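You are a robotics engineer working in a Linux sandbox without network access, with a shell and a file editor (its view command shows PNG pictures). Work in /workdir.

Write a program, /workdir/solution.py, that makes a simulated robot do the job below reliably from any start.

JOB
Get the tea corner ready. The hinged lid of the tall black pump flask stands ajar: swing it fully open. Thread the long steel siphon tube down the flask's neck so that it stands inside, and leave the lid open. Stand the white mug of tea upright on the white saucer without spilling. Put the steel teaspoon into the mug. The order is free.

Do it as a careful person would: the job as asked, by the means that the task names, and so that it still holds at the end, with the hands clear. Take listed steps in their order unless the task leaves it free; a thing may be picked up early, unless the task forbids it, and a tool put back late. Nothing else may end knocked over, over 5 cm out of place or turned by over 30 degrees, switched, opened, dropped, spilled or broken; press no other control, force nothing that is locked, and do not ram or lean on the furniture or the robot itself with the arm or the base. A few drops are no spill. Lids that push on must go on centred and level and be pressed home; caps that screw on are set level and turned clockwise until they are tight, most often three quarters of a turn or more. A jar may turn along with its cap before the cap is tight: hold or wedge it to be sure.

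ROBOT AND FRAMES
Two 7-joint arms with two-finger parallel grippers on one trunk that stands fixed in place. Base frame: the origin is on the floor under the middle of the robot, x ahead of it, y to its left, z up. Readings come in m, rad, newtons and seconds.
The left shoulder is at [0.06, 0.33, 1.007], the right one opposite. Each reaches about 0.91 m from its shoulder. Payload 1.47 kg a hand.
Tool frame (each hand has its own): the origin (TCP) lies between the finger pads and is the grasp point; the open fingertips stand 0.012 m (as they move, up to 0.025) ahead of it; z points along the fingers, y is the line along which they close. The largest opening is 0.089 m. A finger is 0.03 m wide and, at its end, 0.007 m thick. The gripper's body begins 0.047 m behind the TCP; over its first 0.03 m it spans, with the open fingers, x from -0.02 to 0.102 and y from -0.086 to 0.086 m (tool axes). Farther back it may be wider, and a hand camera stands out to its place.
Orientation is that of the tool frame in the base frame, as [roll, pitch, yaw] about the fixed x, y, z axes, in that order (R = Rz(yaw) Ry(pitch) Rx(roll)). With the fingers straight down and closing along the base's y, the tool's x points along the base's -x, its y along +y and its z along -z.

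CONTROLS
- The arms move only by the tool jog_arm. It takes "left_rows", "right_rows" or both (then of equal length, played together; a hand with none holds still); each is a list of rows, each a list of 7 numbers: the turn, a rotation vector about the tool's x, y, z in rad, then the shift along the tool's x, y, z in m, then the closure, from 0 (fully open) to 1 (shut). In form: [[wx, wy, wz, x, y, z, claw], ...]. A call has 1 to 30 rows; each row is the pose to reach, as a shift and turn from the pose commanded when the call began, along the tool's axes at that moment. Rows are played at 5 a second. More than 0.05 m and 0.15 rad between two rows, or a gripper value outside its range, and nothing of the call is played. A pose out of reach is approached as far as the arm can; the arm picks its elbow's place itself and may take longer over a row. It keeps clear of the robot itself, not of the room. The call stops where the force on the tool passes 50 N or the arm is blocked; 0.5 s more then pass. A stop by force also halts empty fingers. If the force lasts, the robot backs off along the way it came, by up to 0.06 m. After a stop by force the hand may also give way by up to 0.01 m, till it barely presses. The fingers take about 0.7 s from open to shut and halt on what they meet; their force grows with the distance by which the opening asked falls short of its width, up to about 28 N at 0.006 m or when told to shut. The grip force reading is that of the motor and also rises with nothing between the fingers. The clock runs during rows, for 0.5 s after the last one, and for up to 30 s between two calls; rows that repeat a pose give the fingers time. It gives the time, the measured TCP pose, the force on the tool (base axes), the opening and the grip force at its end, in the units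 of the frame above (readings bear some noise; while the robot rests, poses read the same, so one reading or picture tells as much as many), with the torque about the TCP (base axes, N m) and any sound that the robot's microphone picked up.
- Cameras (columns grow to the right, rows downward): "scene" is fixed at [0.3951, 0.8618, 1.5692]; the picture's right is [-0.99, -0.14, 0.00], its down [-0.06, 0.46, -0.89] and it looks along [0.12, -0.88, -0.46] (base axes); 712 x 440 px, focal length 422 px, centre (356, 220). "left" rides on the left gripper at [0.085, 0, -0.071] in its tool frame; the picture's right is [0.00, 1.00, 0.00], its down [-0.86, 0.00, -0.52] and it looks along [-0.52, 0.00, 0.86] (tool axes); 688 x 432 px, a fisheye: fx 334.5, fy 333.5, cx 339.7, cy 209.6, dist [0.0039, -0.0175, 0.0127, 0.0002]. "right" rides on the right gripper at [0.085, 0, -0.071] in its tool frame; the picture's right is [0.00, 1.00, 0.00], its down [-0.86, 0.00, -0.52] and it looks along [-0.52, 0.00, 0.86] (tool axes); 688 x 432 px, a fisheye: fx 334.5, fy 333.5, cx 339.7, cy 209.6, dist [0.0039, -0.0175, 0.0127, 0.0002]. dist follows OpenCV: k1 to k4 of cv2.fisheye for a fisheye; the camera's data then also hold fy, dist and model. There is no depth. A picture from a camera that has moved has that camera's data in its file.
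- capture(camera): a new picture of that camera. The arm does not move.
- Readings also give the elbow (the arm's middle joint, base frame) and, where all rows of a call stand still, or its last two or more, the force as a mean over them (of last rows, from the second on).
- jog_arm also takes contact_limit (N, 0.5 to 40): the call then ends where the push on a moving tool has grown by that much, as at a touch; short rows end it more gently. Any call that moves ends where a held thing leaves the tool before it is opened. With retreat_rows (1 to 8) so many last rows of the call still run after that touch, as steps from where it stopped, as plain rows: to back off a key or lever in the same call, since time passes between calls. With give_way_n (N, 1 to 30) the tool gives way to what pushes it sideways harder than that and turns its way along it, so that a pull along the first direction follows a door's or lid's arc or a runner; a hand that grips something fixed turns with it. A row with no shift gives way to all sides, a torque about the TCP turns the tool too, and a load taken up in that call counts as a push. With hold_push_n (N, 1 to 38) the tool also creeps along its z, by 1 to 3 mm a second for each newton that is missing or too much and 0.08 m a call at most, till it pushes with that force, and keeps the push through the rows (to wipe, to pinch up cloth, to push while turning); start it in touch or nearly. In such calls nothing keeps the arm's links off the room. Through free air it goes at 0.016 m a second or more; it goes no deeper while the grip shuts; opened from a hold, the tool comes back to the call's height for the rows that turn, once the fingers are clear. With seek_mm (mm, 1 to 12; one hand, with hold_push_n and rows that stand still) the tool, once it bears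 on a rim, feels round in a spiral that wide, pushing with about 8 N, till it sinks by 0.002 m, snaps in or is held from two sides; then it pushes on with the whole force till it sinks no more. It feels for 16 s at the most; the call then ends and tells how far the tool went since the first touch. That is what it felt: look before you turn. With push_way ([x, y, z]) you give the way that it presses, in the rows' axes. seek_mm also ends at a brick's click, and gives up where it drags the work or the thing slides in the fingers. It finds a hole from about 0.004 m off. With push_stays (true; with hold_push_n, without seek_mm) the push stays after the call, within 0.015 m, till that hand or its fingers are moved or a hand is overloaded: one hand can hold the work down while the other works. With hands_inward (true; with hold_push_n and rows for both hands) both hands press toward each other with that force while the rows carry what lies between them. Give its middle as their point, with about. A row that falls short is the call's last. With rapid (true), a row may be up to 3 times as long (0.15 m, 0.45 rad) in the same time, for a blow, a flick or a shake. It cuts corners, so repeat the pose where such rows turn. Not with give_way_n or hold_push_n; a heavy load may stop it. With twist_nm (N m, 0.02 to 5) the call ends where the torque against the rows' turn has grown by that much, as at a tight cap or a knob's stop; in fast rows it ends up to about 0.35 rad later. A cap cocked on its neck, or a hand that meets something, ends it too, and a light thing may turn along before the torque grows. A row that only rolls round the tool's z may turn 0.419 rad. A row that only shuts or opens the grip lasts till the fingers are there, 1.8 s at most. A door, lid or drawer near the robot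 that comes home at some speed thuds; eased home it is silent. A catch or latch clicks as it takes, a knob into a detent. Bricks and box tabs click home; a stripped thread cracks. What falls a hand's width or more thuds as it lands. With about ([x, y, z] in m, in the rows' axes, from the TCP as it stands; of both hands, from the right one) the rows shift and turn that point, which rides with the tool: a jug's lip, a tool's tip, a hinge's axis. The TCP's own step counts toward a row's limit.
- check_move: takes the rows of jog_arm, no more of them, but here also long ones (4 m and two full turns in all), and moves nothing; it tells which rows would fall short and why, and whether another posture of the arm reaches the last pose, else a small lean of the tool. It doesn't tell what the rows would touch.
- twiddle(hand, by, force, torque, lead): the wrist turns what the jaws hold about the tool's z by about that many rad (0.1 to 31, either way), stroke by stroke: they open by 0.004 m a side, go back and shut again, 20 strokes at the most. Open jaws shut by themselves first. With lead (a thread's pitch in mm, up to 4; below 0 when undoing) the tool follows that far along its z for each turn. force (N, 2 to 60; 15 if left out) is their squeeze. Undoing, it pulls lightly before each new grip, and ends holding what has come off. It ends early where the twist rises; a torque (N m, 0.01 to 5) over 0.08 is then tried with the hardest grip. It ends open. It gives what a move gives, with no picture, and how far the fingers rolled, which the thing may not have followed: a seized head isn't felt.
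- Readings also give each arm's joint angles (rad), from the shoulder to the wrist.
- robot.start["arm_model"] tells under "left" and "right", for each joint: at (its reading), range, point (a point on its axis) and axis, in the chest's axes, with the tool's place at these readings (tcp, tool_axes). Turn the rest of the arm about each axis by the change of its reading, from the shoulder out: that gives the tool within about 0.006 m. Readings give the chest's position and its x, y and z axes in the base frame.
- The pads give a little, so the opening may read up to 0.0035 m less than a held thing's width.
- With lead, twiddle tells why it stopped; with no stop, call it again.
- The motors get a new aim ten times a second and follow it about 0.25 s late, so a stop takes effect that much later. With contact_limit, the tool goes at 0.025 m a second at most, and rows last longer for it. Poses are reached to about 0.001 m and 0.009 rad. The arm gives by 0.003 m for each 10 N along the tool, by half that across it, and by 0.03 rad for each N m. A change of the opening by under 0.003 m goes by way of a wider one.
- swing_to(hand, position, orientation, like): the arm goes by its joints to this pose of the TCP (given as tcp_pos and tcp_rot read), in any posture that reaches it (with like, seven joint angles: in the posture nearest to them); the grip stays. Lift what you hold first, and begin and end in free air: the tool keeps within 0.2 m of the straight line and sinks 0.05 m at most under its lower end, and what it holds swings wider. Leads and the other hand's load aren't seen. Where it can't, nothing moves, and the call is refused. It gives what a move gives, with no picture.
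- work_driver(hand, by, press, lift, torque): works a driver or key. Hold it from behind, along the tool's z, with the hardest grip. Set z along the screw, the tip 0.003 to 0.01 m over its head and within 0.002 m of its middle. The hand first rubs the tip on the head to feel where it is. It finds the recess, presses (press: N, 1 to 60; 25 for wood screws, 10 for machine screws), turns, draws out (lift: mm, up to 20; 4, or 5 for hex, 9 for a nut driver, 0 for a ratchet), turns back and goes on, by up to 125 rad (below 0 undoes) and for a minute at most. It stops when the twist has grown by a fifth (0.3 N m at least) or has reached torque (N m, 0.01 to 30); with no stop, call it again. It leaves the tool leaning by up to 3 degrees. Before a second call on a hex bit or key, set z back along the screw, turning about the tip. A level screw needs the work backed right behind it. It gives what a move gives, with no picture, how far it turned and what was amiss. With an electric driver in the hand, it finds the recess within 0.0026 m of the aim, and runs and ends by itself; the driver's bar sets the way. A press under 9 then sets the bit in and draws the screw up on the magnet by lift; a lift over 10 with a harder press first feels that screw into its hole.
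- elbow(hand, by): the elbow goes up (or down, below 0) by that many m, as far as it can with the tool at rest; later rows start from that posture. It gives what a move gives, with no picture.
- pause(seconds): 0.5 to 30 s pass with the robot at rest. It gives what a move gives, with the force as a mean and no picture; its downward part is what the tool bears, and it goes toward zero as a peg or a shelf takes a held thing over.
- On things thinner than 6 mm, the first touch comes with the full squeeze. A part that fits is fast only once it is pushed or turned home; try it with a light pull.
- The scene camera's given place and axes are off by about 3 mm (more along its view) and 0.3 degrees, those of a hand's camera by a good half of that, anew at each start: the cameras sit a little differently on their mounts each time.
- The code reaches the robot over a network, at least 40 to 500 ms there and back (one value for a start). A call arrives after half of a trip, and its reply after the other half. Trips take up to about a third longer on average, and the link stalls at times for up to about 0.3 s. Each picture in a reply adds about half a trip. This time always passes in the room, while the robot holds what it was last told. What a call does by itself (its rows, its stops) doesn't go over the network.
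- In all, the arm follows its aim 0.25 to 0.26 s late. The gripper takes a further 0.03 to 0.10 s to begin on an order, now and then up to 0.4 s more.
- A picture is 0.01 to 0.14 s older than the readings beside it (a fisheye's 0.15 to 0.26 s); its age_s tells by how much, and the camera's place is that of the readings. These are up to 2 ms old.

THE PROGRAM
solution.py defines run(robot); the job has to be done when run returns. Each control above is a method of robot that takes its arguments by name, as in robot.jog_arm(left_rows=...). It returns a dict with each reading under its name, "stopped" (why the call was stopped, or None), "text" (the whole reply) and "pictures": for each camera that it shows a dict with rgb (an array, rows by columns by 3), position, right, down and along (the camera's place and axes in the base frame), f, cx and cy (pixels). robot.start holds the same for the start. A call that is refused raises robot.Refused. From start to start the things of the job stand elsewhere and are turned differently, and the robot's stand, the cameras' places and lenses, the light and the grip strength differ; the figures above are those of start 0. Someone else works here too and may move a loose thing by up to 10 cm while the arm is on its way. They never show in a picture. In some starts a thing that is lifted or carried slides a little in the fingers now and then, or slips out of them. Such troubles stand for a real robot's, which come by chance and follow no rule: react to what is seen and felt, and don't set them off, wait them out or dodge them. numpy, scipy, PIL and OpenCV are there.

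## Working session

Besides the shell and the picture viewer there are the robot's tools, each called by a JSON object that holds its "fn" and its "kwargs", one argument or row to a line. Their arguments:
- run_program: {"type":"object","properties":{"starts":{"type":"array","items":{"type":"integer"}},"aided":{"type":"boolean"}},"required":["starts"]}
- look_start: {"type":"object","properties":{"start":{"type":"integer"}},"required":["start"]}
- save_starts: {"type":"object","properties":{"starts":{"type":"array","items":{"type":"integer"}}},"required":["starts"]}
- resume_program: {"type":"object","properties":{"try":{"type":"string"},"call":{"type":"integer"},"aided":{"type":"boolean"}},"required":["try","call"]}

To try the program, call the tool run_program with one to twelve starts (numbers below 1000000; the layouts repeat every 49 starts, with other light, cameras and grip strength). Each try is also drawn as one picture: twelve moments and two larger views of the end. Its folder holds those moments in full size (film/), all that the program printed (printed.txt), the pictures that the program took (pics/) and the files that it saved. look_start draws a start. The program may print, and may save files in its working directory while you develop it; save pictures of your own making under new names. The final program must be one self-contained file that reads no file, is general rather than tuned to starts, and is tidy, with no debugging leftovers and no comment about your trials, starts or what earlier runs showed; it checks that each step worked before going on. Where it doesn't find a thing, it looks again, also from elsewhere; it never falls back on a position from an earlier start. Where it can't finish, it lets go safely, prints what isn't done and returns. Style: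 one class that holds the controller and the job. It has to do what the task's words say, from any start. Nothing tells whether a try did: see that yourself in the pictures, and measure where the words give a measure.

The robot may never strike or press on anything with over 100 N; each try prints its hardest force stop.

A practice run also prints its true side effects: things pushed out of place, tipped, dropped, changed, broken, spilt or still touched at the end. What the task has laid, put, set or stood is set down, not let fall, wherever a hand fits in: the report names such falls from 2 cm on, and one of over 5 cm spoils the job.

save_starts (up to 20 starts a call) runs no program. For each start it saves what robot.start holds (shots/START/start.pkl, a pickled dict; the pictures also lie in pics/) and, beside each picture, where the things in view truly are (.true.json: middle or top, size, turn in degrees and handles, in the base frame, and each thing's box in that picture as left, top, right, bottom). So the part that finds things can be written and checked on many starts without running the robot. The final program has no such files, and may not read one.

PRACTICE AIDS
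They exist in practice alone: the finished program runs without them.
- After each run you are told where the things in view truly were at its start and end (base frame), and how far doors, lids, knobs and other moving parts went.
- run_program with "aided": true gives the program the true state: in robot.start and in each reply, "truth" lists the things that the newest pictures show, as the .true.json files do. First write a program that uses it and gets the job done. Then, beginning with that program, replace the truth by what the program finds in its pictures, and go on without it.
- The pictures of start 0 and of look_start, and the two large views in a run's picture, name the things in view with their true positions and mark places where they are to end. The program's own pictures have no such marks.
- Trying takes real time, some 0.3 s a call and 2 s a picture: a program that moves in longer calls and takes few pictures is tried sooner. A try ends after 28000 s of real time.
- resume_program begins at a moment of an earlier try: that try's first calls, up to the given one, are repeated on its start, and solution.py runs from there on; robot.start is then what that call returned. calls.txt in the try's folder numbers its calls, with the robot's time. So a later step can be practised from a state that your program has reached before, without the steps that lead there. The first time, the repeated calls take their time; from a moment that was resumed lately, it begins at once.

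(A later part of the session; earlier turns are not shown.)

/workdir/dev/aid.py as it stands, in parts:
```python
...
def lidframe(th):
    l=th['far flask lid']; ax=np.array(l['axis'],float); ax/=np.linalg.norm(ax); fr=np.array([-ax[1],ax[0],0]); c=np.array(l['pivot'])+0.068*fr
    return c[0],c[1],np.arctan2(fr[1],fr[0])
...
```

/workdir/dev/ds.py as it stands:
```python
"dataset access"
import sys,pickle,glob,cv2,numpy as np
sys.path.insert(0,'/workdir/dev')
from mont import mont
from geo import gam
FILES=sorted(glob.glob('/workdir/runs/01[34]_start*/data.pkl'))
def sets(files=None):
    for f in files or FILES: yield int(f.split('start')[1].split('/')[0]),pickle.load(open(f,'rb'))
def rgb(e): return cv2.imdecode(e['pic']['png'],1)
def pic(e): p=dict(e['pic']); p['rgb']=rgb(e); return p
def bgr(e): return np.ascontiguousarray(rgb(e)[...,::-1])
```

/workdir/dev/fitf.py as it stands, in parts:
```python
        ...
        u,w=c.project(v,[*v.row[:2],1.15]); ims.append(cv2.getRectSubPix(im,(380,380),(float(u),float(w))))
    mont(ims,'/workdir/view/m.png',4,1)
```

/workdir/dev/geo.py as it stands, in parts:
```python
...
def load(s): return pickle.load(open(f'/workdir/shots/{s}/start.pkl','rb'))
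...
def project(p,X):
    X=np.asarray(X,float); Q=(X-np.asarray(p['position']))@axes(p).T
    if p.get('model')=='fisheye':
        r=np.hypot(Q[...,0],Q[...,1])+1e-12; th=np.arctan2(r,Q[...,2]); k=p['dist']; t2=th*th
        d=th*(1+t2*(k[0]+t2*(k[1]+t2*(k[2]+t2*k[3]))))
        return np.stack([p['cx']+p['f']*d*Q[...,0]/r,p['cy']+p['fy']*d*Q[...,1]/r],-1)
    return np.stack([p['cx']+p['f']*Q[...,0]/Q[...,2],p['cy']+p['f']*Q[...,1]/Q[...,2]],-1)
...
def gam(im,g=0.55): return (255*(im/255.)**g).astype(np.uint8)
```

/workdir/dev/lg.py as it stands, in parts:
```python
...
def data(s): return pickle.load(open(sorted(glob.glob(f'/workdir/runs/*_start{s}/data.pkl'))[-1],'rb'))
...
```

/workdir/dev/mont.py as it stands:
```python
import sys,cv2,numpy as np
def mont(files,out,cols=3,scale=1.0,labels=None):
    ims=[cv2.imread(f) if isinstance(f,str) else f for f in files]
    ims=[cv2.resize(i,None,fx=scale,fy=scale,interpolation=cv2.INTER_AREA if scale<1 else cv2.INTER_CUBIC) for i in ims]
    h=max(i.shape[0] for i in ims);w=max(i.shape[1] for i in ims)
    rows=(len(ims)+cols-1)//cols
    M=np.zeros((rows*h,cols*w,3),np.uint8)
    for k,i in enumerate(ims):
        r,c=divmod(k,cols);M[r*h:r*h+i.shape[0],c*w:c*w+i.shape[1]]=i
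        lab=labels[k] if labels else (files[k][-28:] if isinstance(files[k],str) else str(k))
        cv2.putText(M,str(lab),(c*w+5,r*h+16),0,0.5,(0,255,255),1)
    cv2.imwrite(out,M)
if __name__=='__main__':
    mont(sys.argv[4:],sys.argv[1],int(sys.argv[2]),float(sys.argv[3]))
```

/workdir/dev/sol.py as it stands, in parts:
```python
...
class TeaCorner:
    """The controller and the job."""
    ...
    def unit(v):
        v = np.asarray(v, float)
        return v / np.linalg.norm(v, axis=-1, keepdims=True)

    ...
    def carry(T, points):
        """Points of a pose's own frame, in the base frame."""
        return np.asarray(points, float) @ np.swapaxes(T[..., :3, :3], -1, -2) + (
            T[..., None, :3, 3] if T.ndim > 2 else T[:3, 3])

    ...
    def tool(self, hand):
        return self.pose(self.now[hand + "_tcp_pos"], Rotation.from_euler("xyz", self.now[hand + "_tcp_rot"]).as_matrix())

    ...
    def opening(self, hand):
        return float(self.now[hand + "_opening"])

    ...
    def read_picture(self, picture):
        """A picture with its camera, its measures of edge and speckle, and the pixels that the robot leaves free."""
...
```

{"fn": "run_program", "kwargs": {
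  "starts": [7,131],
  "aided": true
}}

```text
start 7: the program ran to its end; ended at 979 s after 421 calls; force stops 0; side effects: siphon on the floor; picture: runs/015_start7/film.png
truly, at the start (base frame, m): far flask lid middle [0.695, -0.236, 1.243], turned to 34.3 degrees (shut 0.0, open 95.0); flask siphon middle [0.518, -0.097, 0.915], turned 148.0 degrees; mug middle [0.699, 0.225, 0.945], turned -116.0 degrees; saucer middle [0.529, 0.211, 0.911], turned 96.0 degrees; teaspoon middle [0.659, -0.036, 0.907], turned 100.0 degrees; far flask pump middle [0.69, -0.21, 1.251], slid to -0.0 (shut 0.0, open 0.022); pump flask middle [0.7, -0.257, 1.046], turned 12.0 degrees
truly, at the end (base frame, m): far flask lid middle [0.677, -0.151, 1.263], turned to 95.0 degrees (shut 0.0, open 95.0); flask siphon middle [0.291, 0.659, 0.015], turned 48.0 degrees; mug middle [0.69, 0.239, 0.945], turned -118.0 degrees; saucer middle [0.529, 0.211, 0.911], turned 96.0 degrees; teaspoon middle [0.714, 0.243, 0.967], turned 135.0 degrees
truly, parts that move: far flask lid turns from 0 (shut) to 95 (open) degrees: 34.3 at the start, 34.3 to 95 on the way, 95 at the end; far flask pump slides from 0 (shut) to 22 (open) mm: -0 at the start, -0 to -0 on the way, -0 at the end; soap bottle flip cap turns from 0 (shut) to 160 (open) degrees: 152 at the start, 152 to 152 on the way, 152 at the end; tap spout turns from 0 (shut) to 115 (open) degrees: 0 at the start, 0 to 0 on the way, 0 at the end; tap lever turns from 0 (shut) to 45 (open) degrees: -0 at the start, -0 to -0 on the way, -0 at the end; far window handle turns from 0 (shut) to 90 (open) degrees: 0 at the start, 0 to 0 on the way, 0 at the end
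Trouble: the tube did not go down the neck.
Trouble: the siphon has been moved.
Trouble: the siphon has been moved.
Trouble: no safe way found to the siphon.
Trouble: the siphon has been moved.
Trouble: the mug did not come down on the saucer.
Trouble: the mug did not come down on the saucer.
Trouble: the mug did not come down on the saucer.
Trouble: the mug did not come down on the saucer.
Trouble: the mug did not come down on the saucer.
Trouble: the spoon is no longer where it was.
Trouble: the spoon slipped out of the fingers.
Trouble: no safe way found to the mug.
Trouble: no safe way found to the mug.
Trouble: no safe way found to the mug.
Trouble: no safe way found to the mug.
Trouble: no safe way found to the mug.
Not done: the siphon is not seen in the flask; the mug is not seen on the saucer.

start 131: the program ran to its end; ended at 542 s after 274 calls; force stops 0; side effects: none; picture: runs/015_start131/film.png
truly, at the start (base frame, m): far flask lid middle [0.689, -0.099, 1.243], turned to 34.3 degrees (shut 0.0, open 95.0); flask siphon middle [0.468, -0.097, 0.915], turned 148.0 degrees; mug middle [0.65, 0.209, 0.945], turned 90.0 degrees; saucer middle [0.454, 0.2, 0.911], turned 170.0 degrees; teaspoon middle [0.416, -0.089, 0.907], turned 93.0 degrees; pump flask middle [0.668, -0.101, 1.046], turned -85.0 degrees
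truly, at the end (base frame, m): far flask lid middle [0.775, -0.092, 1.263], turned to 95.0 degrees (shut 0.0, open 95.0); flask siphon middle [0.684, -0.106, 1.074], turned 170.0 degrees; mug middle [0.649, 0.2, 0.945], turned 97.0 degrees; saucer middle [0.454, 0.2, 0.911], turned 170.0 degrees; teaspoon middle [0.668, 0.17, 0.969], turned 161.0 degrees
truly, parts that move: far flask lid turns from 0 (shut) to 95 (open) degrees: 34.3 at the start, 34.3 to 95 on the way, 95 at the end; soap bottle flip cap turns from 0 (shut) to 160 (open) degrees: 152 at the start, 152 to 152 on the way, 152 at the end; far flask pump slides from 0 (shut) to 22 (open) mm: -0 at the start, -0 to -0 on the way, -0 at the end; far window handle turns from 0 (shut) to 90 (open) degrees: 0 at the start, 0 to 0 on the way, 0 at the end; tap lever turns from 0 (shut) to 45 (open) degrees: -0 at the start, -0 to -0 on the way, -0 at the end; tap spout turns from 0 (shut) to 115 (open) degrees: 0 at the start, 0 to 0 on the way, 0 at the end
Trouble: the mug did not come down on the saucer.
Trouble: the mug did not come down on the saucer.
Trouble: the mug did not come down on the saucer.
Trouble: the mug did not come down on the saucer.
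Trouble: the mug did not come down on the saucer.
Trouble: no safe way found to the mug.
Trouble: no safe way found to the mug.
Trouble: no safe way found to the mug.
Trouble: no safe way found to the mug.
Trouble: no safe way found to the mug.
Not done: the mug is not seen on the saucer.
```

```bash
cd /workdir; cut -c1-130 runs/015_start7/log.txt | head -90
```

```text
    0 0  #-1 work flask 3 [0.1 -2.5 -0 3] lid 38 score 1.40
   14 5  #1 survey<attempt<work mug 2 [0.5 -4.2 -3] like 0.96 gap 0.51 
   14 5  #1 survey<attempt<work saucer 2 [0.4 -1.1 0] like 1.39 gap 1.55 
   14 5  #1 survey<attempt<work siphon 2 [-0.7 4.6 -1] like 0.85 gap 0.47 
   14 5  #1 survey<attempt<work spoon 2 [1.4 1.2 0] like 0.54 gap 0.22 
   14 5 == survey True
   29 8  #3 find_flask<lid_is_open<attempt flask 1 [3.0 -2.5 1 0] lid 34 score 1.68
   48 12   lid right 0.0 96
   70 21  #6 find_flask<lid_is_open<attempt flask 1 [1.7 0.0 2 -1] lid 94 score 2.14
   70 21 == swing_lid True
   73 24  #8 find_flask<siphon_is_in<attempt flask 1 [1.2 -0.5 0 1] lid 96 score 2.11
   78 27  #10 find<pick_siphon<thread_siphon siphon 1 [-0.1 0.2 -1] like 1.23 gap 0.41 
   89 30  #11 check<take<pick_siphon siphon 1 [-1.6 0.1 -1] like 1.21 gap 9.82 vis 0.70
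   93 32  #12 check<take<pick_siphon siphon 1 [-1.8 -2.2 -1] like 1.09 gap 9.73 vis 0.70
   98 34   hold right siphon 0.0463
  116 38   rise 0.03
  120 40   ease thread_siphon<attempt<work right short 0.166 [-0.1, 0.4, -0.2]
  120 40 !! Trouble: the tube did not go down the neck.
  135 46  #16 find_flask<siphon_is_in<attempt flask 1 [-0.5 0.4 -1 -1] lid 94 score 1.90
  140 49  #18 find<pick_siphon<thread_siphon siphon 1 [188.0 -756.7 74] like 0.44 gap 0.03 
  146 51  #19 find<pick_siphon<thread_siphon siphon 2 [360.8 -873.8 -28] like 0.45 gap 0.04 
  154 53  #20 find<pick_siphon<thread_siphon siphon 1 [456.5 -274.1 87] like 0.56 gap 0.02 
  167 56  #21 find<pick_siphon<thread_siphon siphon 1 [114.6 -255.4 -92] like 0.96 gap 0.06 
  175 58  #22 find<pick_siphon<thread_siphon siphon 2 [139.6 -255.6 -92] like 0.75 gap 0.08 
  195 62  #23 check<take<pick_siphon siphon 1 [162.1 -286.5 5] like 0.92 gap 0.04 vis 0.80
  197 63 !! Trouble: the siphon has been moved.
  203 67  #25 find_flask<siphon_is_in<attempt flask 1 [3.0 -0.2 0 -1] lid 94 score 1.70
  212 71  #27 find<pick_siphon<thread_siphon siphon 1 [186.3 -274.5 -0] like 0.92 gap 0.02 
  235 76  #28 check<take<shift_siphon siphon 1 [269.1 -248.8 -94] like 0.89 gap 0.02 vis 0.80
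  236 77 !! Trouble: the siphon has been moved.
  247 82  #30 find_flask<siphon_is_in<attempt flask 1 [4.0 1.3 -0 -1] lid 94 score 1.85
  252 85  #32 find<pick_siphon<thread_siphon siphon 1 [383.6 -264.8 89] like 0.72 gap 0.01 
  258 87  #33 find<pick_siphon<thread_siphon siphon 2 [108.7 -252.7 -93] like 0.70 gap 0.14 
  265 89  #34 find<pick_siphon<thread_siphon siphon 1 [98.5 -476.6 -176] like 0.69 gap 0.01 
  269 91  #35 find<pick_siphon<thread_siphon siphon 1 [100.1 -573.6 -92] like 0.68 gap 0.12 
  274 93  #36 find<pick_siphon<thread_siphon siphon 2 [110.2 -847.3 1] like 0.60 gap 0.04 
  280 95  #37 find<pick_siphon<thread_siphon siphon 1 [101.7 -633.1 58] like 0.60 gap 0.05 
  286 97  #38 find<pick_siphon<thread_siphon siphon 1 [244.2 -462.3 -122] like 0.40 gap 9.22 
  291 99  #39 find<pick_siphon<thread_siphon siphon 1 [103.7 -551.2 -90] like 0.59 gap 0.11 
  295 101  #40 find<pick_siphon<thread_siphon siphon 1 [102.5 -635.3 -173] like 0.56 gap 0.04 
  300 103  #41 find<pick_siphon<thread_siphon siphon 2 [105.9 -628.0 3] like 0.38 gap 0.04 
  308 105  #42 find<pick_siphon<thread_siphon siphon 1 [178.4 -396.7 -150] like 0.68 gap 0.08 
  313 107  #43 find<pick_siphon<thread_siphon siphon 1 [96.9 -530.1 159] like 0.76 gap 0.08 
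  318 109  #44 find<pick_siphon<thread_siphon siphon 2 [308.3 -432.2 -53] like 0.57 gap 0.03 
  326 111  #45 find<pick_siphon<thread_siphon siphon 1 [339.0 -847.4 -57] like 0.42 gap 0.01 
  332 113  #46 find<pick_siphon<thread_siphon siphon 1 [405.3 -913.2 -22] like 0.48 gap 0.00 
  345 116  #47 find<pick_siphon<thread_siphon siphon 2 [375.7 -884.4 -22] like 0.69 gap 0.02 
  354 117 !! Trouble: no safe way found to the siphon.
  359 121  #49 find_flask<siphon_is_in<attempt flask 1 [0.1 -0.5 1 -1] lid 94 score 2.21
  365 124  #51 find<pick_siphon<thread_siphon siphon 1 [139.3 -263.4 0] like 0.95 gap 0.14 
  374 127  #52 check<take<pick_siphon siphon 1 [138.3 -263.2 -0] like 0.76 gap 0.09 vis 0.80
  378 129  #53 check<take<pick_siphon siphon 1 [136.8 -326.3 -1] like 0.61 gap 0.00 vis 0.80
  380 130 !! Trouble: the siphon has been moved.
  390 135  #55 find_flask<siphon_is_in<attempt flask 1 [1.6 0.4 1 -1] lid 94 score 2.14
  390 135 == thread_siphon False
  395 138  #57 find<mug_is_placed<attempt saucer 1 [-1.0 0.0 0] like 1.58 gap 1.23 
  399 141  #59 find<mug_is_placed<attempt mug 1 [-0.2 0.1 -1] like 0.78 gap 0.40 
  414 144  #60 check<take<pick_mug mug 1 [-2.8 1.2 -1] like 0.95 gap 9.84 vis 1.00
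  418 146  #61 check<take<pick_mug mug 1 [-2.8 0.4 -0] like 0.89 gap 0.57 vis 1.00
  423 148   hold left mug 0.0761
  437 160  #62 check<place_mug<attempt saucer 1 [-2.7 2.1 0] like 1.15 gap 0.65 vis 0.58
  441 161   ease place_mug<attempt<work left short 0.015 [0.0, -1.0, -3.1]
  441 161 !! Trouble: the mug did not come down on the saucer.
  452 164   ease put_back<attempt<work left short 0.013 [-0.8, 0.4, -1.6]
  460 169  #64 find<mug_is_placed<attempt saucer 1 [-1.1 2.6 0] like 1.54 gap 1.12 
  463 172  #66 find<mug_is_placed<attempt mug 1 [-1.3 1.6 -0] like 1.07 gap 9.82 
  467 174  #67 check<take<pick_mug mug 1 [-2.4 0.3 -0] like 0.97 gap 9.86 vis 1.00
  471 176  #68 check<take<pick_mug mug 1 [-2.2 0.7 -0] like 0.89 gap 0.55 vis 1.00
  476 178   hold left mug 0.0763
  490 190  #69 check<place_mug<attempt saucer 1 [-1.8 2.3 0] like 1.14 gap 0.63 vis 0.58
  494 191   ease place_mug<attempt<work left short 0.014 [0.1, -0.3, -2.7]
  494 191 !! Trouble: the mug did not come down on the saucer.
  505 194   ease put_back<attempt<work left short 0.004 [-1.0, 0.1, -2.8]
  513 199  #71 find<mug_is_placed<attempt saucer 1 [-1.2 2.6 0] like 1.54 gap 1.13 
  516 202  #73 find<mug_is_placed<attempt mug 1 [-0.8 1.6 -2] like 1.03 gap 9.78 
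  520 204  #74 check<take<pick_mug mug 1 [-2.1 0.5 -1] like 0.79 gap 0.47 vis 1.00
  524 206  #75 check<take<pick_mug mug 1 [-3.7 -1.0 113] like 0.73 gap 0.23 vis 1.00
  530 208   hold left mug 0.0776
  544 220  #76 check<place_mug<attempt saucer 1 [-2.3 2.1 0] like 1.24 gap 0.74 vis 0.58
  548 221   ease place_mug<attempt<work left short 0.014 [0.5, 0.2, -2.5]
  548 221 !! Trouble: the mug did not come down on the saucer.
  559 224   ease put_back<attempt<work left short 0.007 [0.1, 0.6, -2.4]
  566 229  #78 find<mug_is_placed<attempt saucer 1 [-2.0 3.0 0] like 1.50 gap 1.10 
  570 232  #80 find<mug_is_placed<attempt mug 1 [-1.3 1.0 -0] like 1.00 gap 0.53 
  576 234  #81 check<take<pick_mug mug 1 [-2.6 0.4 -0] like 0.78 gap 0.46 vis 1.00
  580 236  #82 check<take<pick_mug mug 1 [-4.0 -1.1 1] like 0.62 gap 0.22 vis 1.00
  585 238   hold left mug 0.0759
  599 250  #83 check<place_mug<attempt saucer 1 [-1.7 2.5 0] like 1.21 gap 0.73 vis 0.58
  603 251   ease place_mug<attempt<work left short 0.015 [0.4, 0.1, -3.2]
  603 251 !! Trouble: the mug did not come down on the saucer.
```

```bash
cd /workdir; cut -c1-130 runs/015_start131/log.txt | head -48; tail -22 runs/015_start131/log.txt | cut -c1-130
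```

```text
    0 0  #-1 work flask 3 [-3.0 3.6 10 1] lid 35 score 0.70
   14 5  #1 survey<attempt<work mug 2 [1.8 0.8 1] like 0.66 gap 0.46 
   14 5  #1 survey<attempt<work saucer 2 [-0.2 0.7 0] like 1.44 gap 1.95 
   14 5  #1 survey<attempt<work siphon 2 [-2.4 2.5 -1] like 0.79 gap 0.42 
   14 5  #1 survey<attempt<work spoon 2 [0.0 -3.0 -1] like 0.55 gap 0.27 
   14 5 == survey True
   29 8  #3 find_flask<lid_is_open<attempt flask 1 [0.7 1.0 0 -1] lid 34 score 1.83
   34 11  #5 find_flask<lid_is_open<attempt flask 2 [0.4 0.9 0 -0] lid 34 score 1.81
   43 13   lid left 0.0 96
   65 22  #8 find_flask<lid_is_open<attempt flask 1 [-0.8 -0.5 1 -0] lid 95 score 2.23
   65 22 == swing_lid True
   68 25  #10 find_flask<siphon_is_in<attempt flask 1 [-1.4 -0.8 2 -0] lid 95 score 2.11
   72 28  #12 find<pick_siphon<thread_siphon siphon 1 [-2.3 1.4 -1] like 1.06 gap 0.47 
   87 32  #13 check<take<pick_siphon siphon 1 [-4.3 2.2 -1] like 1.03 gap 9.70 vis 0.68
   91 34  #14 check<take<pick_siphon siphon 1 [-4.0 3.5 1] like 0.86 gap 9.61 vis 0.55
   96 36   hold right siphon 0.0465
  114 40   rise 0.008
  125 43   ease thread_siphon<attempt<work right short 0.031 [1.2, 0.0, -1.0]
  136 49  #18 find_flask<siphon_is_in<attempt flask 1 [0.7 -3.2 2 -1] lid 94 score 2.07
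  141 51  #19 covered True
  141 51 == thread_siphon True
  144 54  #21 find<mug_is_placed<attempt saucer 1 [0.0 -1.6 0] like 1.51 gap 1.06 
  148 57  #23 find<mug_is_placed<attempt mug 1 [0.5 0.1 2] like 0.97 gap 0.56 
  162 60  #24 check<take<pick_mug mug 1 [-1.8 2.6 3] like 0.65 gap 0.39 vis 1.00
  166 62  #25 check<take<pick_mug mug 1 [0.4 5.1 4] like 0.43 gap 0.18 vis 0.96
  172 64   hold left mug 0.0775
  186 76  #26 check<place_mug<attempt saucer 1 [-0.1 0.4 0] like 1.31 gap 0.75 vis 0.67
  190 77   ease place_mug<attempt<work left short 0.013 [-0.1, 0.1, -2.2]
  190 77 !! Trouble: the mug did not come down on the saucer.
  201 80   ease put_back<attempt<work left short 0.009 [0.9, -0.5, -1.9]
  207 85  #28 find<mug_is_placed<attempt saucer 1 [-0.1 0.9 0] like 1.57 gap 1.14 
  210 88  #30 find<mug_is_placed<attempt mug 1 [2.2 0.1 1] like 0.96 gap 9.71 
  214 90  #31 check<take<pick_mug mug 1 [-2.3 0.7 3] like 0.68 gap 0.42 vis 1.00
  218 92  #32 check<take<pick_mug mug 1 [0.4 0.7 -72] like 0.66 gap 0.18 vis 0.97
  223 94   hold left mug 0.078
  237 106  #33 check<place_mug<attempt saucer 1 [-0.7 0.2 0] like 1.34 gap 0.75 vis 0.61
  241 107   ease place_mug<attempt<work left short 0.013 [-0.3, 0.2, -2.7]
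  241 107 !! Trouble: the mug did not come down on the saucer.
  252 110   ease put_back<attempt<work left short 0.002 [-0.6, -0.2, -2.6]
  260 115  #35 find<mug_is_placed<attempt saucer 1 [0.8 0.9 0] like 1.59 gap 1.10 
  263 118  #37 find<mug_is_placed<attempt mug 1 [0.2 4.4 -0] like 0.98 gap 0.57 
  268 120  #38 check<take<pick_mug mug 1 [-2.2 2.9 -3] like 0.68 gap 0.42 vis 1.00
  272 122  #39 check<take<pick_mug mug 1 [0.1 5.5 2] like 0.48 gap 0.19 vis 0.98
  278 124   hold left mug 0.0778
  291 136  #40 check<place_mug<attempt saucer 1 [-0.2 0.7 0] like 1.31 gap 0.76 vis 0.60
  295 137   ease place_mug<attempt<work left short 0.014 [-1.0, -1.2, -3.1]
  295 137 !! Trouble: the mug did not come down on the saucer.
  307 140   ease put_back<attempt<work left short 0.007 [0.9, -0.7, -2.8]
  486 240 !! Trouble: no safe way found to the mug.
  491 243  #74 find<mug_is_placed<attempt saucer 1 [0.6 1.3 0] like 1.52 gap 1.14 
  496 246  #76 find<mug_is_placed<attempt mug 1 [1.7 3.2 2] like 0.94 gap 0.35 
  496 246 !! Trouble: no safe way found to the mug.
  500 249  #78 find<mug_is_placed<attempt saucer 1 [0.4 1.5 0] like 1.58 gap 1.15 
  504 252  #80 find<mug_is_placed<attempt mug 1 [1.3 2.7 2] like 0.89 gap 0.27 
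  504 252 !! Trouble: no safe way found to the mug.
  508 255  #82 find<mug_is_placed<attempt saucer 1 [0.4 1.3 0] like 1.55 gap 1.13 
  514 258  #84 find<mug_is_placed<attempt mug 1 [-1.7 -1.0 -2] like 0.90 gap 0.31 
  514 258 !! Trouble: no safe way found to the mug.
  519 261  #86 find<mug_is_placed<attempt saucer 1 [0.4 1.6 0] like 1.59 gap 1.18 
  522 264  #88 find<mug_is_placed<attempt mug 1 [1.7 2.4 2] like 0.90 gap 0.33 
  522 264 !! Trouble: no safe way found to the mug.
  526 267  #90 find<mug_is_placed<attempt saucer 1 [0.1 1.9 0] like 1.61 gap 1.21 
  530 270  #92 find<mug_is_placed<attempt mug 1 [1.8 2.7 2] like 0.92 gap 0.41 
  530 270 == place_mug False
  535 273  #94 find_flask<lid_is_open<attempt flask 1 [-1.1 -0.6 1 0] lid 95 score 2.12
  535 273 == swing_lid True
  542 274 == <lambda> True
  542 274 == <lambda> True
  542 274 !! Not done: the mug is not seen on the saucer.
  542 274 real 1019s cpu 112s
```

```bash
cd /workdir; cat > dev/calls.py <<'E'
"calls.py rundir t0 t1"
import pickle,sys,numpy as np
d=pickle.load(open(f'/workdir/runs/{sys.argv[1]}/data.pkl','rb')); t0,t1=map(float,sys.argv[2:4])
for n,kw,r in d['log']:
    if t0<=r['time_s']<=t1:
        h='left' if 'left_rows' in kw else 'right'
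        print('%.1f'%r['time_s'],h[0],len(kw[h+'_rows']),kw.get('contact_limit',''),r[h+'_tcp_pos'],r[h+'_ft_force'],r[h+'_opening'],(r['stopped'] or '')[11:60],[l for l in r['text'].split('\n') if 'sound' in l or 'hear' in l] or '')
E
dev/py dev/calls.py 015_start7 96 136; ls runs/015_start7/film | head -20; sed -n 34,47p runs/015_start7/calls.txt
```

```text
96.6 r 8 4 [0.515, -0.1972, 0.9361] [0.6, -1.0, 0.1] 0.064  
98.1 r 2  [0.515, -0.1975, 0.9363] [-0.6, -0.8, 0.5] 0.0463  
100.3 r 8  [0.5175, -0.2156, 1.0258] [0.0, -0.3, 0.0] 0.0463  
109.7 r 30  [0.4646, 0.0829, 1.2418] [0.0, -1.0, -0.6] 0.0463  
116.1 r 29  [0.6224, -0.2906, 1.4003] [-1.7, 0.2, -0.7] 0.0463  
119.5 r 25 3 [0.636, -0.2782, 1.3575] [-0.1, 0.4, -0.2] 0.0463 row 12 (right hand): the force on the tool change 
125.4 r 26  [0.4587, -0.1518, 1.3581] [0.3, 0.1, 0.5] 0.0463  
129.8 r 26  [0.4741, 0.0827, 1.2115] [1.0, -0.5, -1.6] 0.0 row 19 (right hand): the held thing left the tool ['heard: thud']
133.6 r 12  [0.4834, -0.2324, 1.3193] [0.5, 0.5, 0.5] 0.0  
135.3 r 2  [0.4835, -0.2321, 1.3192] [0.1, 0.2, 0.5] 0.0884  
00_0s.png
01_100s.png
02_187s.png
03_380s.png
04_542s.png
05_660s.png
06_772s.png
07_890s.png
08_927s.png
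09_941s.png
10_952s.png
11_979s.png
34 98.1 s jog_arm
35 100.3 s jog_arm
36 100.5 s capture
37 109.7 s jog_arm
38 116.1 s jog_arm
39 116.3 s capture
40 119.5 s jog_arm
41 125.4 s jog_arm
42 129.8 s jog_arm
43 129.9 s capture
44 133.6 s jog_arm
45 135.3 s jog_arm
46 135.4 s capture
47 136.5 s capture
```

```bash
cd /workdir; cat > dev/show.py <<'E'
"show.py rundir scale idx... -> view/m.png"
from ds import *
d=pickle.load(open(f'/workdir/runs/{sys.argv[1]}/data.pkl','rb')); sc=float(sys.argv[2]); ims=[]
for k in sys.argv[3:]:
    e=d['data'][int(k)]; im=cv2.resize(gam(bgr(e),0.8),(int(700*sc),int(436*sc)),interpolation=cv2.INTER_AREA); cv2.putText(im,k+' '+e['tag'][:20],(4,14),0,0.5,(0,255,255),1); ims.append(im)
n=2 if sc>0.7 else 3
while len(ims)%n: ims.append(0*ims[0])
cv2.imwrite('/workdir/view/m.png',np.vstack([np.hstack(ims[i:i+n]) for i in range(0,len(ims),n)]))
E
dev/py dev/show.py 015_start7 0.9 13 14 15 21
```

```text
(no output)
```

View /workdir/view/m.png

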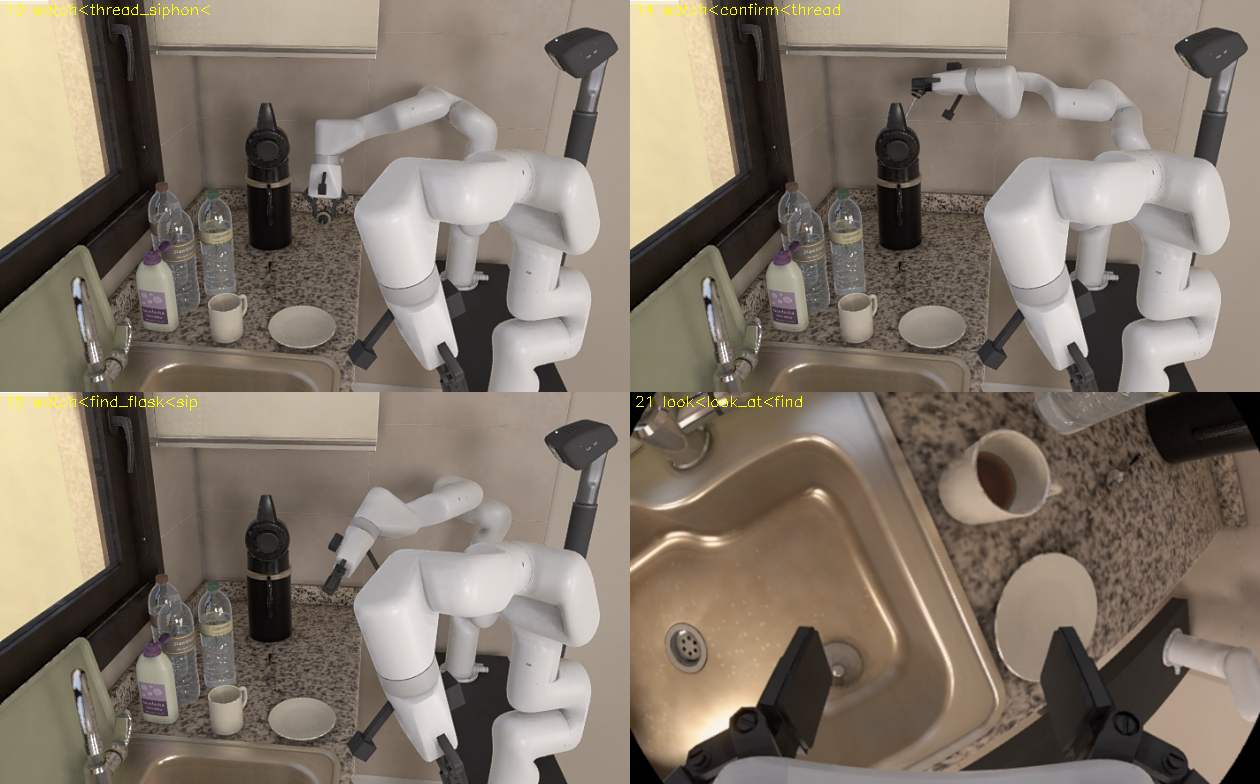

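```bash
cd /workdir; cat > dev/vt.py <<'E'
"vision test bed for data.pkl of logged.py"
from ds import *
from logged import *
import geo
from types import SimpleNamespace as NS
def ctl(d): return TeaCorner(NS(start=d['start']))
def view(c,e):
    c.now=e['now']; c.load=dict(e['load']); c.solids=dict(e['solids']); c.places=dict(e['places']); c.frames=dict(e['frames']); c.corner=e['corner']; c.lid=e['lid']
    return c.read_picture(pic(e))
def load(run): return pickle.load(open(f'/workdir/runs/{run}/data.pkl','rb'))
def crop(c,v,P,size=400,pad=25,up=3,colour=(0,255,0)):
    im=cv2.resize(gam(np.ascontiguousarray(v.rgb[...,::-1]).astype(np.uint8),0.7),None,fx=up,fy=up,interpolation=cv2.INTER_CUBIC); uv=(c.project(v,P)+0.5)*up
    for u,w in uv: cv2.circle(im,(int(u),int(w)),1,colour,-1)
    m=(uv.min(0)+uv.max(0))/2; h=int(max(np.ptp(uv,axis=0))/2+pad*up)
    return cv2.resize(cv2.getRectSubPix(im,(2*h,2*h),tuple(map(float,m))),(size,size),interpolation=cv2.INTER_AREA)
def sheet(ims,n=3):
    ims=list(ims)
    while len(ims)%n: ims.append(0*ims[0])
    cv2.imwrite('/workdir/view/m.png',np.vstack([np.hstack(ims[i:i+n]) for i in range(0,len(ims),n)]))
E
cat > /tmp/a1.py <<'E'
from vt import *
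ims=[]
for run,ks in (('015_start7',(13,14)),('015_start131',(16,))):
    d=load(run); c=ctl(d)
    for k in ks:
        e=d['data'][k]; v=view(c,e); P=c.carry(c.tool('right'),c.load['right'][:,:3]); t=e['th']['flask siphon']
        ax=c.unit(P[0]-P[-1]); print(e['tag'],'pred centre',P[0]-ax*0.108,'tilt',np.degrees(np.arccos(ax[2])).round(1),'true',t['centre'],t['tilt'],'flask siphon' in e['seen'],'tip',P[-1],'flask',e['frames']['flask'][:2,3],np.round(lidframe(e['th']),3))
        print(c.load['right'][[0,-1]])
        ims.append(crop(c,v,P))
sheet(ims)
E
dev/py /tmp/a1.py
```

```text
watch<thread_siphon<attempt pred centre [ 0.519 -0.118  1.004] tilt 84.3 true [0.52, -0.114, 1.005] 84 True tip [ 0.52  -0.005  0.992] flask [ 0.698 -0.244] [ 0.697 -0.243 -1.36 ]
[[-0.012 -0.     0.009  0.02 ]
 [ 0.195 -0.     0.084  0.007]]
watch<confirm<thread_siphon pred centre [ 0.663 -0.272  1.311] tilt 22.3 true [0.676, -0.275, 1.305] 28 True tip [ 0.697 -0.245  1.206] flask [ 0.698 -0.244] [ 0.697 -0.243 -1.36 ]
[[-0.012 -0.     0.009  0.02 ]
 [ 0.195 -0.     0.084  0.007]]
watch<confirm<thread_siphon pred centre [ 0.645 -0.047  1.299] tilt 33.2 true [0.649, -0.047, 1.299] 35 True tip [ 0.677 -0.1    1.205] flask [ 0.68 -0.1 ] [ 0.681 -0.099 -3.062]
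[[ 0.011  0.     0.005  0.02 ]
 [-0.168 -0.     0.135  0.007]]
```

View /workdir/view/m.png

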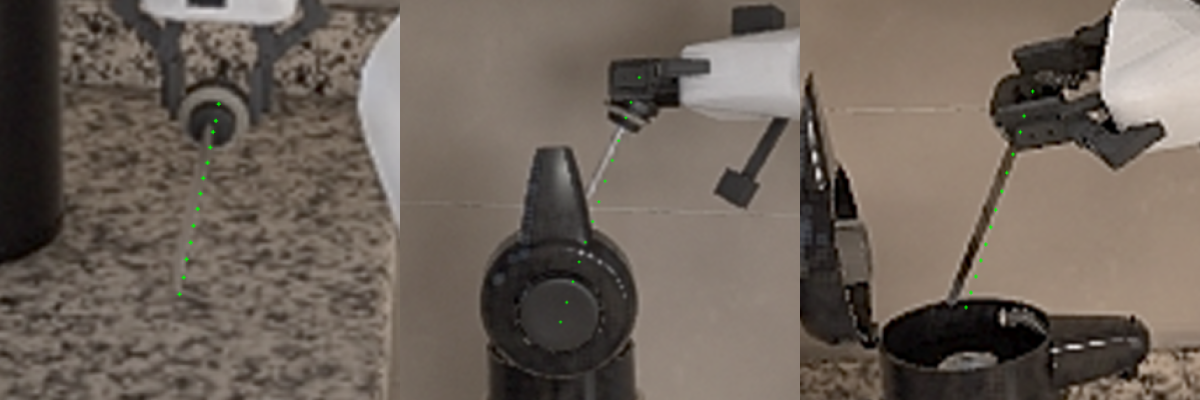

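```bash
cd /workdir; cat > /tmp/a2.py <<'E'
from vt import *
for s,d in list(sets())+[(r,load(r)) for r in ('015_start7','015_start131')]:
    c=ctl(d); out=[]
    for e in d['data']:
        if e['cam']!='scene': continue
        for h in HANDS:
            L=e['load'][h]; c.now=e['now']
            if len(L) in (13,5) and c.opening(h)>0.001 and ('check_' in e['tag'] or 'confirm' in e['tag']):
                P=c.carry(c.tool(h),L[:,:3]); nm='flask siphon' if len(L)==13 else 'teaspoon'; t=e['th'][nm]
                ax=c.unit(P[0]-P[-1]); cen=P[0]-ax*(0.108 if len(L)==13 else 0.06); er=(np.array(t['centre'])-cen)@c.tool(h)[:3,:3]*1000
                tilt=np.degrees(np.arccos(ax[2])); tilt=tilt if len(L)==13 else 90-tilt
                out.append('%s%s %s dtilt %.0f w %.4f'%(nm[-5:],'' if nm in e['seen'] else '?',er.round().astype(int).tolist(),t['tilt']-tilt,c.opening(h)))
    print(s,out)
E
dev/py /tmp/a2.py
```

```text
3 ['iphon [-1, 0, 0] dtilt -0 w 0.0464']
70 ['spoon [-30, 2, -6] dtilt 0 w 0.0076', 'iphon [1, 0, 1] dtilt -0 w 0.0470']
110 ['iphon [-1, 0, 1] dtilt -0 w 0.0466', 'spoon [0, 0, 0] dtilt 0 w 0.0080']
131 ['iphon [0, -1, 1] dtilt 0 w 0.0463', 'spoon [5, 3, 0] dtilt 26 w 0.0029']
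146 ['iphon [-1, -1, -1] dtilt -1 w 0.0462', 'spoon [0, 3, 1] dtilt 24 w 0.0024']
161 ['iphon [0, -1, -1] dtilt -0 w 0.0464']
172 ['iphon [-1, -1, 1] dtilt 1 w 0.0465', 'spoon [-1, -1, 1] dtilt 0 w 0.0091']
205 ['iphon [-1, 1, -1] dtilt -0 w 0.0464']
234 ['iphon [-2, -1, 0] dtilt -0 w 0.0467', 'spoon [0, -3, -2] dtilt 27 w 0.0027']
269 ['spoon [2, 0, -2] dtilt 19 w 0.0039']
295 ['iphon [5, 0, 7] dtilt -0 w 0.0461', 'spoon [0, 0, 1] dtilt -1 w 0.0089']
56 ['iphon [-1, 0, 0] dtilt -0 w 0.0464', 'spoon [0, 0, 2] dtilt 1 w 0.0084']
67 []
93 ['iphon [0, -1, -1] dtilt -0 w 0.0462', 'spoon [1, 1, 0] dtilt 0 w 0.0093']
015_start7 ['iphon [4, -1, 14] dtilt 6 w 0.0463', 'spoon [1, 1, 1] dtilt 0 w 0.0082']
015_start131 ['iphon [1, -1, 4] dtilt 2 w 0.0465', 'spoon [7, 3, 3] dtilt 31 w 0.0026']
```

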